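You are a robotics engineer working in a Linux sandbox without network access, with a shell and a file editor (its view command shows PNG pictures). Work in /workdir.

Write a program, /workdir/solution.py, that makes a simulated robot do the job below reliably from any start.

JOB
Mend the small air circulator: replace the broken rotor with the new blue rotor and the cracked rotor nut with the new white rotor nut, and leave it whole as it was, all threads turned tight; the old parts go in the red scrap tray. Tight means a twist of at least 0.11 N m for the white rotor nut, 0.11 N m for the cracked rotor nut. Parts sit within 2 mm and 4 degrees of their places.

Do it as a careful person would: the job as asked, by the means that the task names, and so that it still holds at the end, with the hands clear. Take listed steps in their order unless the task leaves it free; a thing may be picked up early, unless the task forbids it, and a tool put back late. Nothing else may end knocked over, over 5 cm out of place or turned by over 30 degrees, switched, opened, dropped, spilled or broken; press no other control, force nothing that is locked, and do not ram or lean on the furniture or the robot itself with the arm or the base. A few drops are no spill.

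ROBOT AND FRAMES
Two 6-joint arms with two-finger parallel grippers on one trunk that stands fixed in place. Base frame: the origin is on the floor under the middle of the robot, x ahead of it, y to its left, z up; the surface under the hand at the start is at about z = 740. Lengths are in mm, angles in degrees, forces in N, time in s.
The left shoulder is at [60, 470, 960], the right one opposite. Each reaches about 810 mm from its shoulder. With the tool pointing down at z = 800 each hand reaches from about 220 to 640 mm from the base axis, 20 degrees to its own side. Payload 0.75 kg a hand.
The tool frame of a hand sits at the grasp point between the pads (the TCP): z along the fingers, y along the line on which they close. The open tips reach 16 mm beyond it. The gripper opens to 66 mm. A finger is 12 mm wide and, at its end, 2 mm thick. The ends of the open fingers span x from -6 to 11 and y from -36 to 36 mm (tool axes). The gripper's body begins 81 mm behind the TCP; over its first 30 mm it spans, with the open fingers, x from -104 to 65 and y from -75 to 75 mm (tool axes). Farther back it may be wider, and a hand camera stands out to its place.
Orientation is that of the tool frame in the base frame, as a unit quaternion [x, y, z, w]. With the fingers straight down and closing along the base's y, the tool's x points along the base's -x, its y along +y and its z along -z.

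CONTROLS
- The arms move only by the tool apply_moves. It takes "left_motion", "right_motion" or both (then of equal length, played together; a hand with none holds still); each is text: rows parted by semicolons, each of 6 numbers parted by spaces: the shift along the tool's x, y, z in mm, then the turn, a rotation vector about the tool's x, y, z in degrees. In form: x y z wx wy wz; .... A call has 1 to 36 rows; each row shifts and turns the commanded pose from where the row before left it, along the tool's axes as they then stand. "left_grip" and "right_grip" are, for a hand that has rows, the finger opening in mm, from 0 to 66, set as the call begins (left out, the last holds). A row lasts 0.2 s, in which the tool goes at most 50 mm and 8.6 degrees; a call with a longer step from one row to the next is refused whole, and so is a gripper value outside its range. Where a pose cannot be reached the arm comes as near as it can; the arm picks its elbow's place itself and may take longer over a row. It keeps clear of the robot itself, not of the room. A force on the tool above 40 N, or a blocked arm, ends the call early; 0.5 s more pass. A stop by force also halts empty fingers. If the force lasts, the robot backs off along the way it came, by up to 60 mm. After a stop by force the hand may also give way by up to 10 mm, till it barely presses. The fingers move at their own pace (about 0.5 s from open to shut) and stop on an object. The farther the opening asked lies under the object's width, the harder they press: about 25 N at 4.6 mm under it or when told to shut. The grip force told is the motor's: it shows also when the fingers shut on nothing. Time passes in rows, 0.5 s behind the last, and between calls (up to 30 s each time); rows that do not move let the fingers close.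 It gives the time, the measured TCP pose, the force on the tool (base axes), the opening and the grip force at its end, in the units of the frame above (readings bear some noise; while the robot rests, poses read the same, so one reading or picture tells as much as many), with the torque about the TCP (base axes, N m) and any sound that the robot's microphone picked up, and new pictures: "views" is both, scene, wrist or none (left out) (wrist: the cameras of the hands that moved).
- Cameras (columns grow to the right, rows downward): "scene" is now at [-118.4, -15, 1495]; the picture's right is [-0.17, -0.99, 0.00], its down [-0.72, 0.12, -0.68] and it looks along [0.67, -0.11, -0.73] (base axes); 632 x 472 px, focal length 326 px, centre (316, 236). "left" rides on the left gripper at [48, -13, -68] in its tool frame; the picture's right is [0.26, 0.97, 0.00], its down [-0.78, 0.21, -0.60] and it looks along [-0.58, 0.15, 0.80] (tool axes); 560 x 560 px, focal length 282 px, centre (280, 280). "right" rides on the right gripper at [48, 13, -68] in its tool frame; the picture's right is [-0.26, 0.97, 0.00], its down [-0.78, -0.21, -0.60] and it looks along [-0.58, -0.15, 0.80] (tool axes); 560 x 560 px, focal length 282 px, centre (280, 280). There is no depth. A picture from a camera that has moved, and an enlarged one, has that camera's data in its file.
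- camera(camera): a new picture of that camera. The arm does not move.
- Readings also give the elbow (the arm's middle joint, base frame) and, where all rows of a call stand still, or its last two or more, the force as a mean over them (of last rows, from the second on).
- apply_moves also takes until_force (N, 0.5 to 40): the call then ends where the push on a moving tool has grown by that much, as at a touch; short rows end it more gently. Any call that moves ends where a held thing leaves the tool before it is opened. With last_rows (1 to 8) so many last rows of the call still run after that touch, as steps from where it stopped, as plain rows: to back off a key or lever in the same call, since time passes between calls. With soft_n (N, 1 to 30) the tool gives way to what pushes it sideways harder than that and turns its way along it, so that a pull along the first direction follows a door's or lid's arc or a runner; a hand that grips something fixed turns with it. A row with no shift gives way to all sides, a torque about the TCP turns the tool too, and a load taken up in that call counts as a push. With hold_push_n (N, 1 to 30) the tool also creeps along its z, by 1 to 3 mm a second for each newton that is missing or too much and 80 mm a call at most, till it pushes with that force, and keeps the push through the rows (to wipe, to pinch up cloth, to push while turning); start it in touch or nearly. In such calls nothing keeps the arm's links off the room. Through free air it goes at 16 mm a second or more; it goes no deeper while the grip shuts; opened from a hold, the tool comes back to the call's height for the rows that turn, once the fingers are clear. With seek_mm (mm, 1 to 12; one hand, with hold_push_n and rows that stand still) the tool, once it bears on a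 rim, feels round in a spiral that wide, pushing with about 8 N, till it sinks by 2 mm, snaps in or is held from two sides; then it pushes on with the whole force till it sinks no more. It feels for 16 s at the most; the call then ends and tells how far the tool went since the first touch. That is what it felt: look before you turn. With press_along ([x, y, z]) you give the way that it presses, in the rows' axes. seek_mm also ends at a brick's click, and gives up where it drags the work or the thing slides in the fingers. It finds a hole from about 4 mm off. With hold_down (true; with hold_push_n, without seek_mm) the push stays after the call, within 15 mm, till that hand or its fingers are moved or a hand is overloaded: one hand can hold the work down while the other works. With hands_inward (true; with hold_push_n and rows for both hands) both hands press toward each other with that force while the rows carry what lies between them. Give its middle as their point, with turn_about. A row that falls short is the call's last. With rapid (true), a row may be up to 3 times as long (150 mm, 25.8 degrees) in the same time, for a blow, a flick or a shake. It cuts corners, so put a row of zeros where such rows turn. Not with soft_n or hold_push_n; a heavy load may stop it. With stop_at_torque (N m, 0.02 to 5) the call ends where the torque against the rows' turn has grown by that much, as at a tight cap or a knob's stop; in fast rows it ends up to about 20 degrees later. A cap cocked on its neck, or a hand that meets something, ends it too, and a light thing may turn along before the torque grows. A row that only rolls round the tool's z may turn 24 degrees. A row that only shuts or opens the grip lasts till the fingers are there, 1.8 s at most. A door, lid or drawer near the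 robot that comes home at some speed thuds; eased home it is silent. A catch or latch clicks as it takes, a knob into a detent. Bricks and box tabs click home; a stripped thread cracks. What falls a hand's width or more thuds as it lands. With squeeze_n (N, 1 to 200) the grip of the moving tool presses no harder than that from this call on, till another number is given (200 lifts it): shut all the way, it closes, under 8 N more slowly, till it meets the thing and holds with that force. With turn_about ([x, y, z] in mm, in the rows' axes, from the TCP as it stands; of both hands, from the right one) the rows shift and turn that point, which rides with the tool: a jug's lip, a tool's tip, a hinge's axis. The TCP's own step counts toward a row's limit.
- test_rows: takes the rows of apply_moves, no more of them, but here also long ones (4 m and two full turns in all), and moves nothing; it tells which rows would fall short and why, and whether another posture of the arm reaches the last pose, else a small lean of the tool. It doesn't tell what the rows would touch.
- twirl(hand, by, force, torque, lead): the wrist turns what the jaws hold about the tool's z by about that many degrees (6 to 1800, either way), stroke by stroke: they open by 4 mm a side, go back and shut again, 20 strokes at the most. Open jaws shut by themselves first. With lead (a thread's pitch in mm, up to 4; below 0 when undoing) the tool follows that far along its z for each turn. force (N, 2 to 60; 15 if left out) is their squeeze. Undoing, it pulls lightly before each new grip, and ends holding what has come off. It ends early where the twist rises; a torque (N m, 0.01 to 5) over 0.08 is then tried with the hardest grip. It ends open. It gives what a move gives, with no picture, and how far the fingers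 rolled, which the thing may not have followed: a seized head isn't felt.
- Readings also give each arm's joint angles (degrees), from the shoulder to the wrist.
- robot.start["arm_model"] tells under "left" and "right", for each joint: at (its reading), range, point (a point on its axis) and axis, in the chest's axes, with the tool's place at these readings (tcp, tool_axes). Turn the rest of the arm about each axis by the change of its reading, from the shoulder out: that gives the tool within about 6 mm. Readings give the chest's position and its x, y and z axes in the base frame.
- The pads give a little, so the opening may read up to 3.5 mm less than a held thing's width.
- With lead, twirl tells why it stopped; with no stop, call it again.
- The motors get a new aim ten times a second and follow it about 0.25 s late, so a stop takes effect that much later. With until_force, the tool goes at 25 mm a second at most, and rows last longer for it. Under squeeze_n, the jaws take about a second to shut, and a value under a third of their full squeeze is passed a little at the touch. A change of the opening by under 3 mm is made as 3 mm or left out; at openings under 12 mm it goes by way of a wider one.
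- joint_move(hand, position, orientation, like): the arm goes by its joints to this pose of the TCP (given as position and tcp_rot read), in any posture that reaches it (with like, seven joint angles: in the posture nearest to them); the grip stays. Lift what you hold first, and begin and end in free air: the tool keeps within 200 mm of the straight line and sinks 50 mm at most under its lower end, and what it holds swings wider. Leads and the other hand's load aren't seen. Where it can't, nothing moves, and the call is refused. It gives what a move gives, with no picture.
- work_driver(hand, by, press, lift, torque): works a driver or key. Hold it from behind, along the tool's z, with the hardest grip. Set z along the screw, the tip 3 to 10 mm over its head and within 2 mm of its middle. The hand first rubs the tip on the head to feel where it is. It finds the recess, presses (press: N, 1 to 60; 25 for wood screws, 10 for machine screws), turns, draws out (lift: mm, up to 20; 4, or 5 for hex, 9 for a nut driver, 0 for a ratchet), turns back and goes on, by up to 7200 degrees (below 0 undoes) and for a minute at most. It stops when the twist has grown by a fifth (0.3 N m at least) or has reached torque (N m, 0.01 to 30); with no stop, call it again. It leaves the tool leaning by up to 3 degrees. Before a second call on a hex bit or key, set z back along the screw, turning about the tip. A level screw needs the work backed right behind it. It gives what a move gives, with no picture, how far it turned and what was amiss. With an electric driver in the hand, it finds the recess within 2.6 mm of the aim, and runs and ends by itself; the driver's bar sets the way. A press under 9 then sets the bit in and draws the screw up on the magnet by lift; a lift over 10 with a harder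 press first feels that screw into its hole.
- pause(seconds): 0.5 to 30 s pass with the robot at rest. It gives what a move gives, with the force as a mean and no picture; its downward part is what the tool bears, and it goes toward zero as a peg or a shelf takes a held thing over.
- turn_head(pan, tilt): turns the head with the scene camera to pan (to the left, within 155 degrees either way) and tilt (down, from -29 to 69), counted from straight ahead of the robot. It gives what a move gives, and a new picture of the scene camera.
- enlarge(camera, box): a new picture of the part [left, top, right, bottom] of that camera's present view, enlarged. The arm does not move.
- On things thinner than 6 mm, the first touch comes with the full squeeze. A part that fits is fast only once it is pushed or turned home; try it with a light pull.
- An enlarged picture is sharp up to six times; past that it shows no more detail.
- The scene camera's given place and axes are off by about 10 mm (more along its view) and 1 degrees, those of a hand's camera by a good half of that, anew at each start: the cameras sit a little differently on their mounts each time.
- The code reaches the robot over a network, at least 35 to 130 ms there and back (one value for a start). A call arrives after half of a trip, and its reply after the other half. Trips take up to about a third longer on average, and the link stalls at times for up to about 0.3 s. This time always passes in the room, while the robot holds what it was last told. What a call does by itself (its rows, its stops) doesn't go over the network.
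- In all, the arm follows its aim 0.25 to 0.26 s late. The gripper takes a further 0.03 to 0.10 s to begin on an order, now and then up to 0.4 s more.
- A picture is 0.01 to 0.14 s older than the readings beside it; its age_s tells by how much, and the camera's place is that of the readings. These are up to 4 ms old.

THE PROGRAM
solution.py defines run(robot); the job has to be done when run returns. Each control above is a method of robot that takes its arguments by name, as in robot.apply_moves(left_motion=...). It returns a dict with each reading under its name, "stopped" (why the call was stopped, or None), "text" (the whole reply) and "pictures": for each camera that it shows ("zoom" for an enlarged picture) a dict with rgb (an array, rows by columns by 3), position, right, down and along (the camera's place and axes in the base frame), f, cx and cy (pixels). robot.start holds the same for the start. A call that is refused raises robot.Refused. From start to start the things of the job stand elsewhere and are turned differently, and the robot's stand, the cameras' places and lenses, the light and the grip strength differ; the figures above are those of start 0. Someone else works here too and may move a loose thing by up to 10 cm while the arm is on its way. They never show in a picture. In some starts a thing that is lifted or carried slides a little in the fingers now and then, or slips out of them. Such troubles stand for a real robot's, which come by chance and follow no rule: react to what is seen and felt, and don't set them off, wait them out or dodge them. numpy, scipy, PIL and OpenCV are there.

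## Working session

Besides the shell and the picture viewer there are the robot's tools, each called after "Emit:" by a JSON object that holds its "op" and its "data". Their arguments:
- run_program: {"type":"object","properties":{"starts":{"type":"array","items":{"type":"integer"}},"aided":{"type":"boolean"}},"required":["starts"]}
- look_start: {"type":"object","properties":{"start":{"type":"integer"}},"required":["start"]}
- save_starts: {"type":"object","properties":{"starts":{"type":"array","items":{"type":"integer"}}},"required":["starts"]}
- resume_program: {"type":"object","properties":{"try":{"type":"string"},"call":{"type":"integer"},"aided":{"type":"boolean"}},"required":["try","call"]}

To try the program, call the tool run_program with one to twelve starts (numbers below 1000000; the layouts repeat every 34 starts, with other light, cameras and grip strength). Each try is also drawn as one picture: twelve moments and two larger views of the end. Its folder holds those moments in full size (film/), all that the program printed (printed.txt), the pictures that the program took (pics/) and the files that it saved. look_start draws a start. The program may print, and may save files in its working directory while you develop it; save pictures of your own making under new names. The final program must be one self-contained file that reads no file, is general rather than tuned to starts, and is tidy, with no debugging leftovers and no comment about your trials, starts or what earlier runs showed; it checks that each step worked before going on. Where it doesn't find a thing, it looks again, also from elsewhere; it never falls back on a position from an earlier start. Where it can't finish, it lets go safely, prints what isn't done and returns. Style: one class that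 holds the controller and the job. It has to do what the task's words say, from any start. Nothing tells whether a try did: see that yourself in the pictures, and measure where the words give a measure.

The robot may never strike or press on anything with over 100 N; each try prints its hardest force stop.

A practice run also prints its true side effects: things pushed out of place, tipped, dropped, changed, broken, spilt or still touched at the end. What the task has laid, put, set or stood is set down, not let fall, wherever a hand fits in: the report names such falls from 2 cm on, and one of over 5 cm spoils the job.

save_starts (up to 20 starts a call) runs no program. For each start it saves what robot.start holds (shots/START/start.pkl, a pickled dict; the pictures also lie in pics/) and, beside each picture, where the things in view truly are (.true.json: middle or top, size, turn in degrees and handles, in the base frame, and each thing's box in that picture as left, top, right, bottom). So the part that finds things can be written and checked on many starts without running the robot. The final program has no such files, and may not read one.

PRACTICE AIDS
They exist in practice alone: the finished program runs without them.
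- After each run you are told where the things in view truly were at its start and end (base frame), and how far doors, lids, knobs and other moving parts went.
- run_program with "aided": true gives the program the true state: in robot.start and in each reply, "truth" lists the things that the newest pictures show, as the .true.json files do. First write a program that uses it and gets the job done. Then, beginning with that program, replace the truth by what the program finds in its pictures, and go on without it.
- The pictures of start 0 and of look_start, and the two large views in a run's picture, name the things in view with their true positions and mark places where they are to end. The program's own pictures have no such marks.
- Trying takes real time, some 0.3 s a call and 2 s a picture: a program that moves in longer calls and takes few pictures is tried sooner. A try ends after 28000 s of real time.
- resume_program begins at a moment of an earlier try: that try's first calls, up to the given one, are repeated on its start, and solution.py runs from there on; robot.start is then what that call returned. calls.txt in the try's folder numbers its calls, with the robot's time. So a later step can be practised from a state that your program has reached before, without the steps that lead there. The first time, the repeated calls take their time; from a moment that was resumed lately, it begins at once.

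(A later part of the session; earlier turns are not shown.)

```bash
cd /workdir && ls && wc -l src/* && cat mk.sh show.sh && cat src/head.py src/motion.py
```

```text
__pycache__
dev
mk.sh
mont.py
old
pics
runs
shots
show.sh
solution.py
src
start0
  232 src/head.py
  415 src/job.py
  256 src/motion.py
  236 src/parts.py
  304 src/vision.py
 1443 total
#!/bin/bash
# mk.sh experiment : build a development solution.py
cd /workdir; cat src/head.py src/motion.py src/vision.py src/parts.py $(ls src/job.py 2>/dev/null) dev/tail.py dev/res.py dev/$1.py > solution.py; python3 -m py_compile solution.py
#!/bin/bash
for d in /workdir/runs/$1_*; do echo "=== ${d##*/}"; sed 's/lag \[[^]]*\]//; s/  */ /g; s/\[ /[/g' $d/out.txt | grep -v -e '^ File' -e '^ [~^]' -e '^Traceback' -e '^ self\.' -e '^ main(s' -e '^ go(s' -e '^ print(' ${2:+-e "$2"} | cut -c1-${3:-200}; done
"""Mend the small air circulator: exchange its rotor and rotor nut, and close it again.

Places are given in the work frame: its origin is on the parts board under the fan's
shaft, its axes run along the board's edges. Each arm is calibrated against the fan
with its own camera, and every part is measured in the hand before it is fitted.
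"""
from functools import partial
from types import SimpleNamespace

import cv2
import numpy as np
from numpy.linalg import inv, norm
from scipy.spatial.transform import Rotation

# The arms: the six joints in use, their friction and sag (degrees) and stiffness (N mm / degree).
JOINTS = [0, 1, 3, 4, 5, 6]
FRICTION = np.array([0.25, 0.55, 0.55, 0.1, 0.15, 0.25])
SAG = np.array([0, -0.92, -0.6, 0, 0, 0])
SAG_PER_REACH = np.array([0, -0.0027, -0.0005, 0, 0, 0])
STIFFNESS = np.array([750, 4600, 3950, 180, 650, 180])
# Calibration: the camera on the hand (6), the joint offsets (6) and the arm's mount (6).
FIT_SPREAD = np.array([6, 6, 6, 0.7, 0.7, 0.7, 1, 1, 1, 3, 3, 3, 18, 18, 8, 1, 1, 1])
VIEW_NOISE = np.array([0.2, 0.2, 0.2, 0.06, 0.06, 0.06])
BOARD_HEIGHT = 749
HOVER = 35
UP = np.array([0.0, 0.0, 1.0])

# Colours, as weights on the white-balanced red, green and blue, and on the redness regardless of shade.
WHITE = np.array([1, 1, 1, 0]) / 3
DARK = -WHITE
ORANGE = np.array([1.0, 0, -1, 0])
BLUE = -ORANGE
TEAL = np.array([-1.0, 1, 0, 0])
YELLOW = np.array([0, 1.0, -1, 0])
RED = np.array([0, 0, 0, 1.0])
ANY = np.zeros(4)

# The hand, in the tool's frame: one finger's edges and hull (from its pad), and corners of the body.
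FINGER_EDGES = np.array([[[8.35, 1.18, 15.88], [13.77, 11.19, -9.43]],
                         [[5.95, 0.35, 16.42], [-1.98, 0.12, 15.69]],
                         [[-1.5, 0.16, 15.85], [-15.85, 3.72, -27.81]]])
FINGER_HULL = np.array([[-3, -0.3, 17.5], [9.5, -0.3, 17.5], [10, 4, 17.5], [-24, 4, -50], [27, 6, -50],
                        [27, 55, -45], [-24, 55, -45]])
FINGER_CORNERS = np.array([[11, 3, 16], [-6, 3, 16], [14, 12, -10], [20, 25, -35], [-18, 25, -35]])
BODY_CORNERS = np.array([[x, y, -81] for x in (-30, -10, 10, 30) for y in (35, 55, 75)]
                        + [[x, y, -81] for x in (-65, -85, -106) for y in (8, 25)]
                        + [[66, 26, -62], [66, 8, -62], [45, 26, -58]])

# The work place. Bulk is given as upright cylinders: x, y, radius, top.
BOARD = np.array([[-183.8, -308.8], [143.8, 438.8]])
HOLDERS = np.array([[-130.0, -185, 0], [-130, -245, 0]])
TRAY = (129, 80)
GUARD_REST = np.array([-20.0, -420, -9])
LUGS = np.array([[0.0, -92, 0], [0, 92, 0]])
FAN_BULK = np.array([[0, 0, 84, 112], [0, -92, 14, 118], [0, 92, 14, 118], [-90, 0, 14, 85], [90, 0, 14, 85]])

THREAD_PITCH, THREAD_LENGTH, TIGHT = 1.0, 6.1, 0.11

# Outlooks for calibrating: the place looked at, heading from the arm's bearing, lean, distance.
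RIGHT_OUTLOOKS = [(60 * UP, 0, 20, 200), (60 * UP, 70, 20, 150), (60 * UP, -70, 20, 150),
                  (136 * UP, -70, 5, 55), (136 * UP, 70, 5, 55), (136 * UP, 0, 30, 55),
                  (HOLDERS[1], 0, 5, 55), (HOLDERS[1], 70, 0, 55), (HOLDERS[1], -70, 0, 55)]
LEFT_OUTLOOKS = [(np.array([-60, 100, 60.0]), 0, 20, 200), (60 * UP, 0, 35, 200), (np.array([-60, 100, 60.0]), 40, 15, 150),
                 (136 * UP, 0, 45, 60)]

# Turned parts, as (radius, height) over their foot, and the corners of one rotor blade.
PIN = [(1.56, 0), (2.82, 2.1), (2.82, 11), (7, 11), (7, 21.3), (8.5, 21.3), (8.5, 23), (5, 24.5)]
NUT = [(12.6, 0), (12.6, 12.9), (10, 16.3), (4, 17.8)]
BLADE = np.array([[u, v, 9.1 + 0.33 * v] for u, v in
                  [(24, -10.1), (46.3, -18.6), (60, -10.75), (62.5, 7.7), (51, 22.3), (24, 12.2)]])


def frame(position=(0, 0, 0), rotation=np.eye(3)):
    pose = np.eye(4)
    pose[:3, :3] = rotation
    pose[:3, 3] = position
    return pose


def spin(degrees):
    return cv2.Rodrigues(np.radians(np.asarray(degrees, float)))[0]


def nudge(step):
    """The pose for a shift in mm and a rotation vector in degrees."""
    return frame(step[:3], spin(step[3:6]))


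def step_of(pose):
    return np.r_[pose[:3, 3], Rotation.from_matrix(pose[:3, :3]).as_rotvec(degrees=True)]


def carry(pose, points):
    return np.asarray(points, float) @ pose[:3, :3].T + pose[:3, 3]


def bearing(vector):
    return np.degrees(np.arctan2(vector[1], vector[0]))


def along(heading):
    return np.array([np.cos(np.radians(heading)), np.sin(np.radians(heading)), 0])


def aim(position, heading, lean=0):
    """A tool pose with the fingers down, leaning and looking toward the heading."""
    return frame(position, spin([0, 0, heading]) @ spin([0, -lean, 0]) @ np.diag([-1.0, 1, -1]))


def shifted(pose, shift):
    return frame(shift) @ pose


def upright(place, turn=0):
    return frame(place, spin(turn * UP))


def turn_of(pose):
    return bearing(pose[:3, 0])


def wrapped(angle):
    return (angle + 180) % 360 - 180


def mirrored(points):
    return np.vstack([points, points * [1, -1, 1]])


def slopes(function, x):
    """The value of a function and its numerical Jacobian."""
    value = function(x)
    return value, np.array([(function(x + 1e-3 * unit) - value) / 1e-3 for unit in np.eye(len(x))]).T


def contrast(inner, outer, colours):
    """By how much the inner samples have more of these colours; for ANY, by how much they differ at all."""
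    change = inner - outer
    return np.where(colours.any(-1), (change * colours).sum(-1), norm(change * (1.7 * WHITE + 1.5 * RED), axis=-1))


# An outline has one row for each edge point: place, tangent, outward direction, colour inside.
def ring(centre, radius, colour, count=32):
    angles = np.arange(count) * 2 * np.pi / count
    out = np.c_[np.cos(angles), np.sin(angles), np.zeros(count)]
    return np.c_[centre + radius * out, np.cross(UP, out), out, np.tile(colour, (count, 1))]


def edge(start, end, out, colour, count):
    start, end = np.asarray(start, float), np.asarray(end, float)
    places = start + np.outer((np.arange(count) + 0.5) / count, end - start)
    return np.c_[places, np.tile(np.r_[(end - start) / norm(end - start), out, colour], (count, 1))]


def rectangle(centre, halves, colour, count):
    rows = []
    for k in range(4):
        out = along(90 * k)
        middle, side = centre + out * halves[k % 2], np.cross(UP, out) * halves[1 - k % 2] * 0.82
        rows.append(edge(middle - side, middle + side, out, colour, count))
    return np.vstack(rows)


def placed(pose, outline):
    rotation = pose[:3, :3].T
    return np.c_[carry(pose, outline[:, :3]), outline[:, 3:6] @ rotation, outline[:, 6:9] @ rotation, outline[:, 9:]]


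def far_side(outline, eye):
    return outline[((outline[:, :3] - eye) * outline[:, 6:9]).sum(1) > 0]


def silhouette(profile, colour, eye):
    """The outline of an upright turned part as seen from the eye."""
    profile = np.array(profile, float)
    rows = [ring(UP * height, radius, colour, int(16 + 2 * radius)) for radius, height in profile]
    for (r0, z0), (r1, z1) in zip(profile, profile[1:]):
        cosine = (r0 + (r1 - r0) * (eye[2] - z0) / max(z1 - z0, 1e-3)) / max(norm(eye[:2]), 1e-3)
        for side in (1, -1) if z1 - z0 > 2 and abs(cosine) < 0.98 else ():
            out = along(bearing(eye) + side * np.degrees(np.arccos(cosine)))
            rows.append(edge(out * r0 + UP * z0, out * r1 + UP * z1, out, colour, int(z1 - z0)))
    rows = np.vstack(rows)
    heights = np.union1d(profile[:, 1], np.arange(profile[0, 1], profile[-1, 1], 0.5))
    rays = rows[:, :3] - eye
    crossings = eye[:2] + rays[:, None, :2] * ((heights - eye[2]) / rays[:, 2:])[..., None]
    return rows[(norm(crossings, axis=2) > np.interp(heights, profile[:, 1], profile[:, 0]) - 0.03).all(1)]


def rotor_outline(colour, eye):
    """Five blades, less what the hub hides of them, and the bore."""
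    blade = np.vstack([edge(a, b, np.cross(b - a, UP) / norm(b - a), colour, int(norm(b - a) / 3.5))
                       for a, b in zip(BLADE, BLADE[1:])])
    rows = np.vstack([placed(upright(0, 72 * k), blade) for k in range(5)])
    rays = rows[:, :3] - eye
    rows = rows[norm(eye[:2] + rays[:, :2] * (28 - eye[2]) / rays[:, 2:], axis=1) > 19]
    return np.vstack([rows, ring(28 * UP, 3.05, DARK - 0.5 * colour, 24)])


def rim_outline(height, bore):
    """The outer edge of the fan's or the guard's rim, with the ends and holes of both lugs."""
    rim = ring(height * UP, 82, WHITE, 120)
    rows = [rim[np.abs(rim[:, 0]) > 14]]
    for lug in LUGS:
        end = lug * 101 / 92 + height * UP
        rows += [ring(lug + height * UP, bore, DARK, 20), edge(end - [7, 0, 0], end + [7, 0, 0], lug / 92, WHITE, 5)]
    return np.vstack(rows)


def holder_outline(eye):
    return np.vstack([ring(12 * UP, 3.3, DARK, 24), rectangle(12 * UP, (11.06, 11.06), ORANGE + WHITE, 10)])


def tray_outline(eye):
    return rectangle(14 * UP, TRAY, RED, 20)


class Setback(Exception):
    """A step of the job did not work."""


class Mender:
    """The controller of both arms, and the job."""

    def __init__(self, robot):
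        self.robot = robot
        self.now = robot.start
        self.origin = np.array([0.0, 0.0, BOARD_HEIGHT])
        self.arms = [self.make_arm("left", 1), self.make_arm("right", -1)]
        self.left, self.right = self.arms
        self.greys, self.sound, self.head_error, self.twists = {}, "", np.eye(4), []
        self.make_parts()

    # ------------------------------------------------------------------ kinematics

    def make_arm(self, name, side):
        model = self.now["arm_model"][name]
        axes, points = np.array(model["axis"])[JOINTS], np.array(model["point"])[JOINTS]
        shoulder = np.r_[points[0, :2], points[1, 2]]
        tool_axes = Rotation.from_matrix(np.transpose(model["tool_axes"])).as_matrix()
        lens = Rotation.from_euler("ZYX", [90 - side * 14.87, 0, -36.62], degrees=True).as_matrix()
        arm = SimpleNamespace(
            name=name, side=side, at=np.array(model["at"])[JOINTS], limits=np.array(model["range"])[JOINTS],
            axes=axes / norm(axes, axis=1)[:, None], points=points - shoulder,
            shoulder=shoulder + np.round(self.now["chest position"]),
            tool=frame(model["tcp"] - shoulder, tool_axes), lens=frame([47.7, -side * 13.5, -68.4], lens),
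            fit=np.zeros(18), doubt=np.diag(FIT_SPREAD ** 2), views=[], sag=SAG.copy(), friction=FRICTION.copy(),
            wound=0, held=None, in_step=False)
        self.read_arm(arm)
        arm.command = self.aim_for(arm, arm.q)
        return arm

    @staticmethod
    def forward(arm, q, jacobian=False):
        """The tool's pose from the shoulder; on request also its change for each degree of a joint."""
        pose, axes, points = np.eye(4), [], []
        for axis, point, turn in zip(arm.axes, arm.points, q - arm.at):
            axes.append(pose[:3, :3] @ axis)
            points.append(carry(pose, point))
            rotation = spin(axis * turn)
            pose = pose @ frame(point - rotation @ point, rotation)
        pose = pose @ arm.tool
        if jacobian:
            return pose, np.vstack([np.radians(np.cross(axes, pose[:3, 3] - points)).T, np.transpose(axes)])
        return pose

    def inverse(self, arm, goal, q):
        for _ in range(40):
            pose, jacobian = self.forward(arm, q, True)
            error = np.r_[goal[:3, 3] - pose[:3, 3], step_of(goal @ inv(pose))[3:]]
            change = np.linalg.solve(jacobian, error)
            largest = np.abs(change).max()
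            q = q + change * min(1, 15 / (largest + 1e-9))
            q[2] = max(q[2], 12)
            if largest < 0.01:
                return q
        return None

    def read_arm(self, arm):
        """Take the joints from the last reply; the tool's position refines their rounded readings."""
        angles = np.array(self.now[arm.name + "_joint angles"])[JOINTS]
        pose, jacobian = self.forward(arm, angles, True)
        miss = self.now[arm.name + "_position"] - arm.shoulder - pose[:3, 3]
        arm.q = angles + jacobian[:3].T @ np.linalg.solve(jacobian[:3] @ jacobian[:3].T + 3 * np.eye(3), miss)
        arm.gap = self.now[arm.name + "_finger_gap"]

    def mount(self, arm, fit=None):
        return frame(arm.shoulder - self.origin) @ nudge((arm.fit if fit is None else fit)[12:])

    def tool(self, arm, q=None, fit=None):
        """Where the tool truly is, in the work frame."""
        q, fit = arm.q if q is None else q, arm.fit if fit is None else fit
        return self.mount(arm, fit) @ self.forward(arm, q + fit[6:12])

    @staticmethod
    def lens(arm, fit):
        return shifted(arm.lens, fit[:3]) @ frame(rotation=spin(fit[3:6]))

    def azimuth(self, arm, place):
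        return bearing(place - self.mount(arm)[:3, 3])

    def joints_for(self, arm, pose):
        """The joint angles that put the tool at this pose, or None where the arm can't reach it well."""
        goal = inv(self.mount(arm)) @ pose
        wrist = carry(goal, [0, 0, -200])
        if not 190 < norm(wrist) < 594:
            return None
        q = np.array([bearing(wrist), 15, 80, 0, 70, 0])
        q[5] = bearing(self.forward(arm, q)[:3, :3].T @ goal[:3, 0]) * np.sign(arm.axes[5] @ arm.tool[:3, 2])
        q = self.inverse(arm, goal, q)
        if q is None:
            return None
        q = q - arm.fit[6:12]
        return q if (q > arm.limits[:, 0] + 4).all() and (q < arm.limits[:, 1] - 4).all() else None

    # ------------------------------------------------------------------ moving

    def call(self, control, **arguments):
        reply = getattr(self.robot, control)(**arguments)
        self.sound = reply.get("heard") or self.sound
        if "left_position" in reply:
            self.now = reply
            for arm in self.arms:
                self.read_arm(arm)
        return reply

    def aim_for(self, arm, q):
        """The command under which the soft joints would rest at these angles, friction aside."""
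        return q + arm.sag + SAG_PER_REACH * (norm(self.forward(arm, q)[:2, 3]) - 450)

    def at_ease(self, arm):
        """The command that neither presses nor moves a joint; the present one where that is near enough."""
        present, neutral = arm.command - arm.wound, self.aim_for(arm, arm.q)
        return np.where(np.abs(present - neutral) < [0.08, 0.15, 0.25, 0.4, 0.15, 0.4], present, neutral)

    def play(self, arm, commands, grip=None, **options):
        """Command these joint angles, one a row. Tells whether all rows ran."""
        if grip is not None:
            options[arm.name + "_grip"] = float(grip)
        for first in range(0, len(commands), 36):
            batch = commands[first:first + 36]
            poses = [self.forward(arm, q) for q in [arm.command, *batch]]
            rows = [" ".join("%.3f" % v for v in step_of(inv(a) @ b)) for a, b in zip(poses, poses[1:])]
            arm.command = batch[-1]
            stopped = self.call("apply_moves", **{arm.name + "_motion": ";".join(rows)}, **options)["stopped"]
            if stopped:
                arm.command, arm.wound, arm.in_step = arm.q, 0, False
            if arm.held and (arm.gap < arm.held.width - 4 or "left the tool" in (stopped or "")):
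                self.lose(arm)
            if stopped:
                return False
        return True

    def regain_command(self, arm):
        """After a stop the commanded pose is only roughly known; in free air, give an absolute one."""
        if not arm.in_step:
            pose = shifted(self.forward(arm, arm.command), arm.shoulder)
            self.call("joint_move", hand=arm.name, position=pose[:3, 3].tolist(),
                      orientation=Rotation.from_matrix(pose[:3, :3]).as_quat().tolist())
            arm.in_step = True

    def move(self, arm, pose, pace=22, free=True, **options):
        """Go straight to the pose, leading each joint by its sag and friction. Pace is in mm a row."""
        goal = self.joints_for(arm, pose)
        if goal is None:
            raise Setback("the %s arm can't reach a place it needs" % arm.name)
        start, end = self.forward(arm, arm.q)[:3, 3], self.forward(arm, goal)[:3, 3]
        length, turn = norm(end - start), np.abs(goal - arm.q).max()
        count = int(max(2, np.sqrt(length * 12 / pace), length / pace, turn / 4) + 0.99)
        path = [arm.q]
        for share in (1 - np.cos(np.pi * np.arange(1, count + 1) / count)) / 2:
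            blend = arm.q + share * (goal - arm.q)
            q = self.inverse(arm, frame(start + share * (end - start), self.forward(arm, blend)[:3, :3]), blend)
            path.append(blend if q is None else q)
        return self.follow(arm, path, free, **options)

    def follow(self, arm, path, free=False, wound=0, **options):
        """Run through these joint angles. In free air, learn the arm's sag from where it ends."""
        lead = np.clip(arm.command - arm.wound - self.aim_for(arm, arm.q), -arm.friction, arm.friction)
        commands, arm.wound = [], wound
        for before, q in zip(path, path[1:]):
            lead = np.clip(lead + 8 * (q - before), -arm.friction, arm.friction)
            commands.append(self.aim_for(arm, q) + lead + wound)
        if not self.play(arm, self.spaced(arm, commands, 3 if options.get("rapid") else 1), **options):
            return False
        if free and arm.in_step:
            sure = np.abs(lead) >= arm.friction
            arm.sag = arm.sag + 0.6 * sure * np.clip(path[-1] - arm.q, -0.8, 0.8) * [0, 1, 1, 0, 0, 0]
        return True

    def spaced(self, arm, commands, haste=1):
        """Put in further rows wherever a step would be too long for one."""
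        rows, last = [], arm.command
        for q in commands:
            step = step_of(inv(self.forward(arm, last)) @ self.forward(arm, q))
            rows.extend(np.linspace(last, q, int(max(norm(step[:3]) / 42, norm(step[3:]) / 7.5) / haste) + 2)[1:])
            last = q
        return rows

    def travel(self, arm, pose, **options):
        """Rise to a safe height, cross over, and come down to the pose."""
        here = self.tool(arm)
        height = (140 if self.guard.state == "fitted" else 118) + 22 + (arm.held.grip + 16 if arm.held else 16)
        if norm((pose - here)[:2, 3]) < 25 and abs(wrapped(turn_of(pose) - turn_of(here))) < 20:
            height = min(height, max(here[2, 3], pose[2, 3]))
        if here[2, 3] < height - 8:
            self.move(arm, self.raised(arm, here, height), free=False)
        self.regain_command(arm)
        stops = [self.raised(arm, pose, height), pose] if pose[2, 3] < height - 8 else [pose]
        if not all(self.move(arm, stop, **options) for stop in stops):
            raise Setback("the %s arm was stopped on its way" % arm.name)

    def rise(self, arm, distance, **options):
        here = self.tool(arm)
        self.move(arm, self.raised(arm, here, here[2, 3] + distance), free=False, **options)

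    def raised(self, arm, pose, height):
        """The pose brought to this height, leaning outward as far as the reach needs."""
        place = np.r_[pose[:2, 3], height]
        hinge = along(self.azimuth(arm, place) - 90)
        for lean in range(0, 41, 2):
            high = frame(place, spin(hinge * lean) @ pose[:3, :3])
            if self.joints_for(arm, high) is not None:
                break
        return high

    def levers(self, arm, point):
        """How far a point on the tool goes for a degree of each joint."""
        pose, jacobian = self.forward(arm, arm.q + arm.fit[6:12], True)
        swing = np.radians(np.cross(jacobian[3:].T, pose[:3, :3] @ point)).T
        return self.mount(arm)[:3, :3] @ (jacobian[:3] + swing)

    def winding(self, arm, point, push):
        """How far each joint's command must lead for the point to push down with this force."""
        return -push * np.degrees(self.levers(arm, point)[2]) / STIFFNESS

    def creep(self, arm, point, goal, push=0):
        """One fine step of a point on the tool, by waist, shoulder and wrist alone.

        The other joints stay stuck in their friction, so they add no error. Gives the change asked of each joint.
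        """
        change = np.zeros(6)
        used = [0, 1, 4]
        change[used] = np.linalg.solve(self.levers(arm, point)[:, used], goal - carry(self.tool(arm), point))
        change *= np.abs(change) > [0.025, 0.06, 1, 1, 0.08, 1]
        command = np.where(change, self.aim_for(arm, arm.q + change) + np.sign(change) * arm.friction, self.at_ease(arm))
        arm.wound = self.winding(arm, point, push)
        self.play(arm, self.spaced(arm, [command + arm.wound]))
        return change

    def settle(self, arm, point, goal, slack=0.6, tries=10):
        """Bring a point on the tool to the goal in free air, learning what it takes to move each joint either way."""
        for _ in range(tries):
            error = carry(self.tool(arm), point) - goal
            if norm(error[:2]) < slack and abs(error[2]) < 1.6:
                break
            before = arm.q
            asked = self.creep(arm, point, goal)
            way = np.sign(asked)
            short = way * (before + asked - arm.q)
            short = np.clip(np.where(short > 0.8 * np.abs(asked), np.maximum(short, 0.1), short), -0.5, 0.5)
            arm.sag = arm.sag + 0.35 * short * way
            arm.friction = np.clip(arm.friction + 0.35 * short * [1, 0, 0, 0, 1, 0], FRICTION / 2, FRICTION + 0.3)
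        return carry(self.tool(arm), point) - goal

    def lower(self, arm, point, goal, force, slack=1.5):
        """Lower a point on the tool to the goal, unless it bears with this force first. Gives how far it stays above."""
        push = 0
        for _ in range(6):
            self.creep(arm, point, goal, push)
            above, borne = carry(self.tool(arm), point)[2] - goal[2], self.now[arm.name + "_wrist_force"][2]
            if above < slack or borne > force:
                break
            push += np.clip(0.7 * (force + 1 - borne), 1.5, max(above, force / 3))
        return above

    def set_grip(self, arm, opening, **options):
        self.play(arm, [arm.command], grip=opening, **options)

    def relax(self, arm):
        """Stop pressing: command the pose that the arm has."""
        command, arm.wound = self.at_ease(arm), 0
        self.play(arm, self.spaced(arm, [command]))

    def park(self, arm):
        pose = aim(arm.shoulder - self.origin + [260, 0, 30], 0)
        if norm((self.tool(arm) - pose)[:3, 3]) > 40:
            self.travel(arm, pose)
```

```bash
cd /workdir && cat src/vision.py
```

```text
    # ------------------------------------------------------------------ seeing

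    def picture(self, camera, box=None):
        """A new white-balanced picture, in which the board's grey is about one."""
        if box is None:
            shot = self.call("camera", camera=camera)["pictures"][camera]
        else:
            shot = self.call("enlarge", camera=camera, box=[int(v) for v in box])["pictures"]["zoom"]
        return self.develop(camera, shot)

    def develop(self, camera, shot):
        image = cv2.GaussianBlur(shot["rgb"].astype(np.float32), (0, 0), 0.7)
        if camera not in self.greys:
            pixels = image[::4, ::4].reshape(-1, 3)
            level = pixels.mean(1)
            pixels = pixels[(level > 60) & (level < 215)]
            tint = np.ptp(pixels, axis=1) / pixels.mean(1)
            self.greys[camera] = np.median(pixels[tint <= np.percentile(tint, 30)], axis=0)
        axes = Rotation.from_matrix(np.transpose([shot["right"], shot["down"], shot["along"]])).as_matrix()
        return SimpleNamespace(image=image / self.greys[camera], focal=shot["f"], camera=camera,
                               centre=np.array([shot["cx"], shot["cy"]]), size=np.array(image.shape[1::-1]),
                               pose=frame(shot["position"] - self.origin, axes),
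                               hidden=np.zeros(image.shape[:2], np.uint8))

    def hide(self, view, points):
        """Leave out of the view all that lies behind the hull of these points, given in the camera's frame."""
        points = np.c_[points[:, :2], np.maximum(points[:, 2], 5)]
        cv2.fillConvexPoly(view.hidden, cv2.convexHull(self.project(view, points).astype(np.int32)), 1)

    def look(self, arm, place=None):
        """A picture from the hand's camera, with its calibrated pose; round a given place, enlarged twice."""
        box = None
        if place is not None:
            ray = carry(inv(self.tool(arm) @ self.lens(arm, arm.fit)), place)
            middle = np.clip(ray[:2] / max(ray[2], 1) * 282 + 280, 140, 420).round()
            box = np.r_[middle - 140, middle + 140]
        return self.place_view(arm, self.picture(arm.name, box))

    def overview(self):
        """A picture of the whole work place from the head's camera, with its calibrated pose."""
        view = self.picture("scene", [96, 71, 536, 401])
        view.pose = view.pose @ self.head_error
        self.take_grey(view)
        return view

    def place_view(self, arm, view):
        lens = self.lens(arm, arm.fit)
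        view.pose, view.q, view.hidden = self.tool(arm) @ lens, arm.q, 0 * view.hidden
        for side in (1, -1):
            self.hide(view, carry(inv(lens), (FINGER_HULL + [0, arm.gap / 2, 0]) * [1, side, 1]))
        return view

    @staticmethod
    def project(view, points):
        """Pixels for points given in the camera's frame."""
        return points[..., :2] / np.maximum(points[..., 2:], 1) * view.focal + view.centre

    @staticmethod
    def sample(image, pixels):
        pixels = np.clip(pixels - 0.5, -9, 9999).astype(np.float32)
        colours = cv2.remap(image, pixels, None, cv2.INTER_LINEAR, borderMode=cv2.BORDER_REPLICATE)
        return np.dstack([colours, np.log((colours[..., 0] + 0.08) / (colours[..., 1] + 0.08))])

    def shown(self, view, pixels):
        """Which pixels lie in the picture and clear of the fingers."""
        inside = ((pixels > 3) & (pixels < view.size - 3)).all(-1)
        index = np.clip(pixels, 0, view.size - 1).astype(int)
        return inside & (view.hidden[index[..., 1], index[..., 0]] == 0)

    def take_grey(self, view):
        """Renew the white balance from the bare board, wherever the view shows enough of it."""
        x, y = np.meshgrid(np.arange(-165, 130, 8.0), np.arange(-290, 260, 8.0))
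        pixels = self.project(view, carry(inv(view.pose), np.dstack([x, y, 0 * x])))
        colours = self.sample(view.image, pixels)[self.shown(view, pixels) & (np.hypot(x, y) > 130), :3]
        tints = np.log(colours + 0.02) - np.log(colours + 0.02).mean(1, keepdims=True)
        colours = colours[(np.abs(tints).max(1) < 0.2) & (colours.mean(1) > 0.5) & (colours.mean(1) < 1.5)]
        if len(colours) > 150:
            grey = np.median(colours, axis=0)
            self.greys[view.camera] = self.greys[view.camera] * grey
            view.image = view.image / grey

    def blob_map(self, view, colour, centre, radius, span, cell=2.0):
        """How well a level disc of this colour and size stands out, on a grid around the centre."""
        margin = int(3 * radius / cell)
        steps = np.arange(-int(span / cell) - margin, int(span / cell) + margin + 1) * cell
        x, y = np.meshgrid(steps, steps)
        places = np.dstack([x, y, 0 * x]) + centre
        pixels = self.project(view, carry(inv(view.pose), places))
        layer = self.sample(view.image, pixels) @ colour
        score = (cv2.GaussianBlur(layer, (0, 0), 0.55 * radius / cell)
                 - cv2.GaussianBlur(layer, (0, 0), 1.4 * radius / cell)) * self.shown(view, pixels)
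        return score[margin:-margin, margin:-margin], places[margin:-margin, margin:-margin]

    def scan(self, view, thing, pose, span, turns):
        """Try a thing's outline at shifts and turns round a pose. Gives the best score and its pose."""
        steps = np.arange(-(span // thing.pitch), span // thing.pitch + 1) * thing.pitch
        shifts = np.array([[x, y, 0] for x in steps for y in steps])
        best = (-1, pose)
        for turn in turns:
            turned = pose @ upright(0, turn)
            outline = placed(turned, thing.outline(carry(inv(turned), view.pose[:3, 3])))
            outline = outline[::len(outline) // 100 + 1]
            inner, outer = (self.project(view, carry(inv(view.pose), shifts[:, None] + outline[:, :3] + side))
                            for side in (-thing.pitch * outline[:, 6:9], thing.pitch * outline[:, 6:9]))
            drops = contrast(self.sample(view.image, inner), self.sample(view.image, outer), outline[:, 9:])
            scores = (np.clip(drops / 0.25, -0.3, 1) * self.shown(view, inner) * self.shown(view, outer)).mean(1)
            scores -= abs(turn) * 2e-4
            if scores.max() > best[0]:
                best = (scores.max(), shifted(turned, shifts[scores.argmax()]))
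        return best

    def find_edges(self, view, relative, outline, reach):
        """Search across each point of the outline for the place where its colour ends."""
        points = carry(relative, outline[:, :3])
        pixels = self.project(view, points)
        tangents, outs = (self.project(view, points + 0.01 * outline[:, k:k + 3] @ relative[:3, :3].T) - pixels
                          for k in (3, 6))
        normals = np.c_[-tangents[:, 1], tangents[:, 0]] / (norm(tangents, axis=1)[:, None] + 1e-12)
        normals *= np.sign((outs * normals).sum(1))[:, None]
        offsets = np.arange(-reach - 3, reach + 3.01, 0.5)
        colours = self.sample(view.image, pixels[:, None] + normals[:, None] * offsets[:, None])
        drops = contrast(colours[:, 3:-9], colours[:, 9:-3], outline[:, None, 9:])
        falls = contrast(colours[:, :-2], colours[:, 2:], outline[:, None, 9:])
        best = (drops * (1 - 0.3 * (offsets[6:-6] / reach) ** 2)).argmax(1)
        window = best[:, None] + np.arange(2, 11)
        weights = np.maximum(np.take_along_axis(falls, window - 1, 1), 0) ** 2 + 1e-12
        found = pixels + normals * ((weights * offsets[window]).sum(1) / weights.sum(1))[:, None]
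        visible = self.shown(view, pixels) & (points[:, 2] > 15)
        return found, normals, visible, visible & (drops.max(1) > 0.07) & self.shown(view, found)

    def match(self, view, relative, shape, spread, reach, start=None, grain=1):
        """Fit a shape's pose in the camera's frame to the edges in the view.

        The spread (deviations or a covariance, in the shape's frame) tells how sure the given pose is;
        reach and grain, in pixels, how far off its edges may lie at first and in the end.
        """
        prior = inv(spread if np.ndim(spread) == 2 else np.diag(np.square(spread)))
        step = np.zeros(6) if start is None else start
        reaches = [max(grain + 1, reach * 0.65 ** k) for k in range(int(np.log(max(reach / 2, 1)) / 0.43) + 3)]
        for reach in reaches:
            outline = shape(inv(relative @ nudge(step))[:3, 3])
            found, normals, visible, good = self.find_edges(view, relative @ nudge(step), outline, reach)

            def misses(x):
                pixels = self.project(view, carry(relative @ nudge(x), outline[good, :3]))
                return ((pixels - found[good]) * normals[good]).sum(1)

            scale = max(grain / 2, reach / 5)
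            for _ in range(4):
                miss, jacobian = slopes(misses, step)
                weights = 1 / (scale ** 2 + miss ** 2) / 3
                information = jacobian.T @ (jacobian * weights[:, None])
                step = step - np.linalg.solve(information + prior, jacobian.T @ (weights * miss) + prior @ step)
        pose = relative @ nudge(step)
        miss, jacobian = slopes(lambda x: misses(step_of(nudge(step) @ nudge(x))), np.zeros(6))
        weights = 1 / (scale ** 2 + miss ** 2) / 3
        hits = int((np.abs(miss) < grain).sum())
        return SimpleNamespace(pose=pose, hits=hits, share=hits / max(visible.sum(), 1), odds=step @ prior @ step,
                               information=jacobian.T @ (jacobian * weights[:, None]),
                               gradient=jacobian.T @ (weights * miss))

    # ------------------------------------------------------------------ calibrating

    def seen_from(self, arm, q, fit):
        """The work frame in the camera's frame; without joint angles, the tool's frame in it."""
        lens = self.lens(arm, fit)
        return inv(lens if q is None else self.tool(arm, q, fit) @ lens)

    def expected(self, arm, q):
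        """What seen_from gives with the present calibration, and the covariance of that."""
        relative = self.seen_from(arm, q, arm.fit)
        jacobian = slopes(lambda fit: step_of(inv(relative) @ self.seen_from(arm, q, fit)), arm.fit)[1]
        return relative, jacobian @ arm.doubt @ jacobian.T + self.view_noise(relative, q)

    @staticmethod
    def view_noise(relative, q):
        """The scatter that no calibration explains, as a covariance in the seen frame."""
        if q is None:
            return np.diag(np.square([0.4, 0.4, 0.4, 0.4, 0.4, 0.4]))
        ahead = relative.copy()
        ahead[2, 3] -= 80
        jacobian = slopes(lambda x: step_of(inv(ahead) @ nudge(x) @ ahead), np.zeros(6))[1]
        return jacobian @ np.diag(VIEW_NOISE ** 2) @ jacobian.T

    def learn(self, arm, q, result):
        """Add a matched view to the arm's calibration, and fit the calibration to all views."""
        damping = inv(np.eye(6) + result.information @ self.view_noise(result.pose, q))
        arm.views.append((q, inv(result.pose), damping @ result.information, damping @ result.gradient))
        for _ in range(2):
            information, gradient = np.diag(FIT_SPREAD ** -2), arm.fit / FIT_SPREAD ** 2
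            for q, back, weight, pull in arm.views:
                miss, jacobian = slopes(lambda fit: step_of(back @ self.seen_from(arm, q, fit)), arm.fit)
                information = information + jacobian.T @ weight @ jacobian
                gradient = gradient + jacobian.T @ (weight @ miss + pull)
            arm.doubt = inv(information)
            arm.fit = arm.fit - arm.doubt @ gradient

    def sight_fingers(self, arm, view):
        """Find the camera's place on the hand from the outline of the open fingers."""
        outline = np.vstack([
            edge(*(ends + [0, arm.gap / 2, 0]) * [1, side, 1], np.multiply(out, [1, side, 1]), DARK, count)
            for ends, out, count in zip(FINGER_EDGES, ([1, 1, 0], [0, -1, 1], [-1, -1, 0]), (20, 6, 30))
            for side in (1, -1)])
        shade = SimpleNamespace(**vars(view))
        shade.image, shade.hidden = np.minimum(view.image, 0.75), 0 * view.hidden
        relative, spread = self.expected(arm, None)
        result = max((self.match(shade, relative, lambda eye: outline, spread, reach) for reach in (60, 35, 15)),
                     key=lambda result: result.hits)
        if result.share > 0.75:
            self.learn(arm, None, result)
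        self.place_view(arm, view)

    def sight_scene(self, arm, view):
        """Match the closed fan and the board in a view from the hand, and learn from it. Tells whether it fitted."""
        relative, spread = self.expected(arm, view.q)
        marks = self.scene_outline(view.pose[:3, 3])[::5, :3]
        marks = marks[self.shown(view, self.project(view, carry(relative, marks)))]
        if len(marks) < 6:
            return False
        jacobian = slopes(lambda x: self.project(view, carry(relative @ nudge(x), marks)).ravel(), np.zeros(6))[1]
        blur = np.sqrt(np.percentile(((jacobian @ spread) * jacobian).sum(1), 80))
        start = self.first_guess(view, relative, spread) if blur > 3 and len(arm.views) < 3 else None
        result = self.match(view, relative, self.scene_outline, 2 * spread, np.clip(3 * blur, 5, 12), start)
        if result.hits < 40 or result.share < 0.5 or result.odds > 25:
            return False
        self.learn(arm, view.q, result)
        return True

    @staticmethod
    def scene_outline(eye):
        """The edges of the board, the empty pin holders and the closed fan."""
        (x0, y0), (x1, y1) = BOARD
        rim = ring(104.2 * UP, 82, WHITE, 120)
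        return np.vstack([
            edge([x1, y0, 0], [x1, y1, 0], [1, 0, 0], DARK, 75), edge([x0, y0, 0], [x1, y0, 0], [0, -1, 0], DARK, 33),
            edge([x0, y1, 0], [x1, y1, 0], [0, 1, 0], DARK, 33), rim[np.abs(rim[:, 0]) > 14],
            far_side(ring(134.2 * UP, 20.9, TEAL, 48), eye),
            *[placed(frame(holder), holder_outline(eye)) for holder in HOLDERS],
            *[far_side(ring(lug + 115.9 * UP, 8.5, ORANGE, 32), eye) for lug in LUGS]])

    def first_guess(self, view, relative, spread):
        """A first step toward the fan's pose in the view, from the coloured hub and pins."""
        marks, pixels = [], []
        for colour, centre, radius in self.coloured_marks():
            score, places = self.blob_map(view, colour, centre, radius, 55, 1.5)
            best = np.unravel_index(score.argmax(), score.shape)
            if score[best] > 0.12:
                marks.append(centre)
                pixels.append(self.project(view, carry(relative, places[best])))
        step = np.zeros(6)
        for scale in (40, 20, 10, 5, 3, 3) if marks else ():
            miss, jacobian = slopes(
                lambda x: (self.project(view, carry(relative @ nudge(x), marks)) - pixels).ravel(), step)
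            weights = np.repeat(1 / (1 + (norm(miss.reshape(-1, 2), axis=1) / scale) ** 2), 2) / 9
            step = step - np.linalg.solve(jacobian.T @ (jacobian * weights[:, None]) + inv(spread),
                                          jacobian.T @ (weights * miss) + inv(spread) @ step)
        return step

    @staticmethod
    def coloured_marks():
        return [(TEAL, 133 * UP, 21)] + [(ORANGE, lug + 114 * UP, 9) for lug in LUGS]

    def find_fan(self):
        """Find the fan with the head's camera and put the work frame there."""
        self.call("turn_head", pan=-8, tilt=50)
        view = self.picture("scene", [96, 71, 536, 401])
        middle = np.array([480.0, -130, 0])
        maps = [self.blob_map(view, colour, centre + middle, radius, 280, 3)
                for colour, centre, radius in self.coloured_marks()]
        score = np.prod([np.clip(score, 0, 0.4) for score, _ in maps], axis=0)
        best = np.unravel_index(score.argmax(), score.shape)
        if score[best] < 0.08 ** 3:
            raise Setback("the fan isn't seen")
        shift = maps[0][1][best] * [1, 1, 0]
        self.origin, view.pose = self.origin + shift, shifted(view.pose, -shift)
        result = self.match(view, inv(view.pose), self.scene_outline, [6, 6, 12, 1.2, 1.2, 1.2], 10)
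        if result.share < 0.4:
            raise Setback("the fan's board isn't seen")
        self.head_error = inv(result.pose @ view.pose)

    def calibrate(self, arm, outlooks):
        """Look at the scene from these outlooks: place, heading from the arm's bearing, lean, distance."""
        fitted = 0
        for place, turn, lean, distance in outlooks:
            self.travel(arm, self.outlook(arm, place, turn, lean, distance), grip=66)
            view = self.look(arm, place if distance < 80 else None)
            if distance >= 80:
                self.take_grey(view)
            if not arm.views:
                self.sight_fingers(arm, view)
            fitted += self.sight_scene(arm, view)
        if fitted < 0.6 * len(outlooks):
            arm.fit, arm.doubt, arm.views = np.zeros(18), np.diag(FIT_SPREAD ** 2), []
            raise Setback("the %s hand's camera doesn't see the fan as expected" % arm.name)

    def outlook(self, arm, place, turn, lean, distance):
        """A pose that points at the place from a distance, drawn back and leaning as far as the reach needs."""
        azimuth = self.azimuth(arm, place)
        for extra in range(60):
            pose = aim(place - 3 * extra * along(azimuth), azimuth + turn, lean + extra / 2) @ frame(-distance * UP)
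            if self.joints_for(arm, pose) is not None:
                break
        return pose
```

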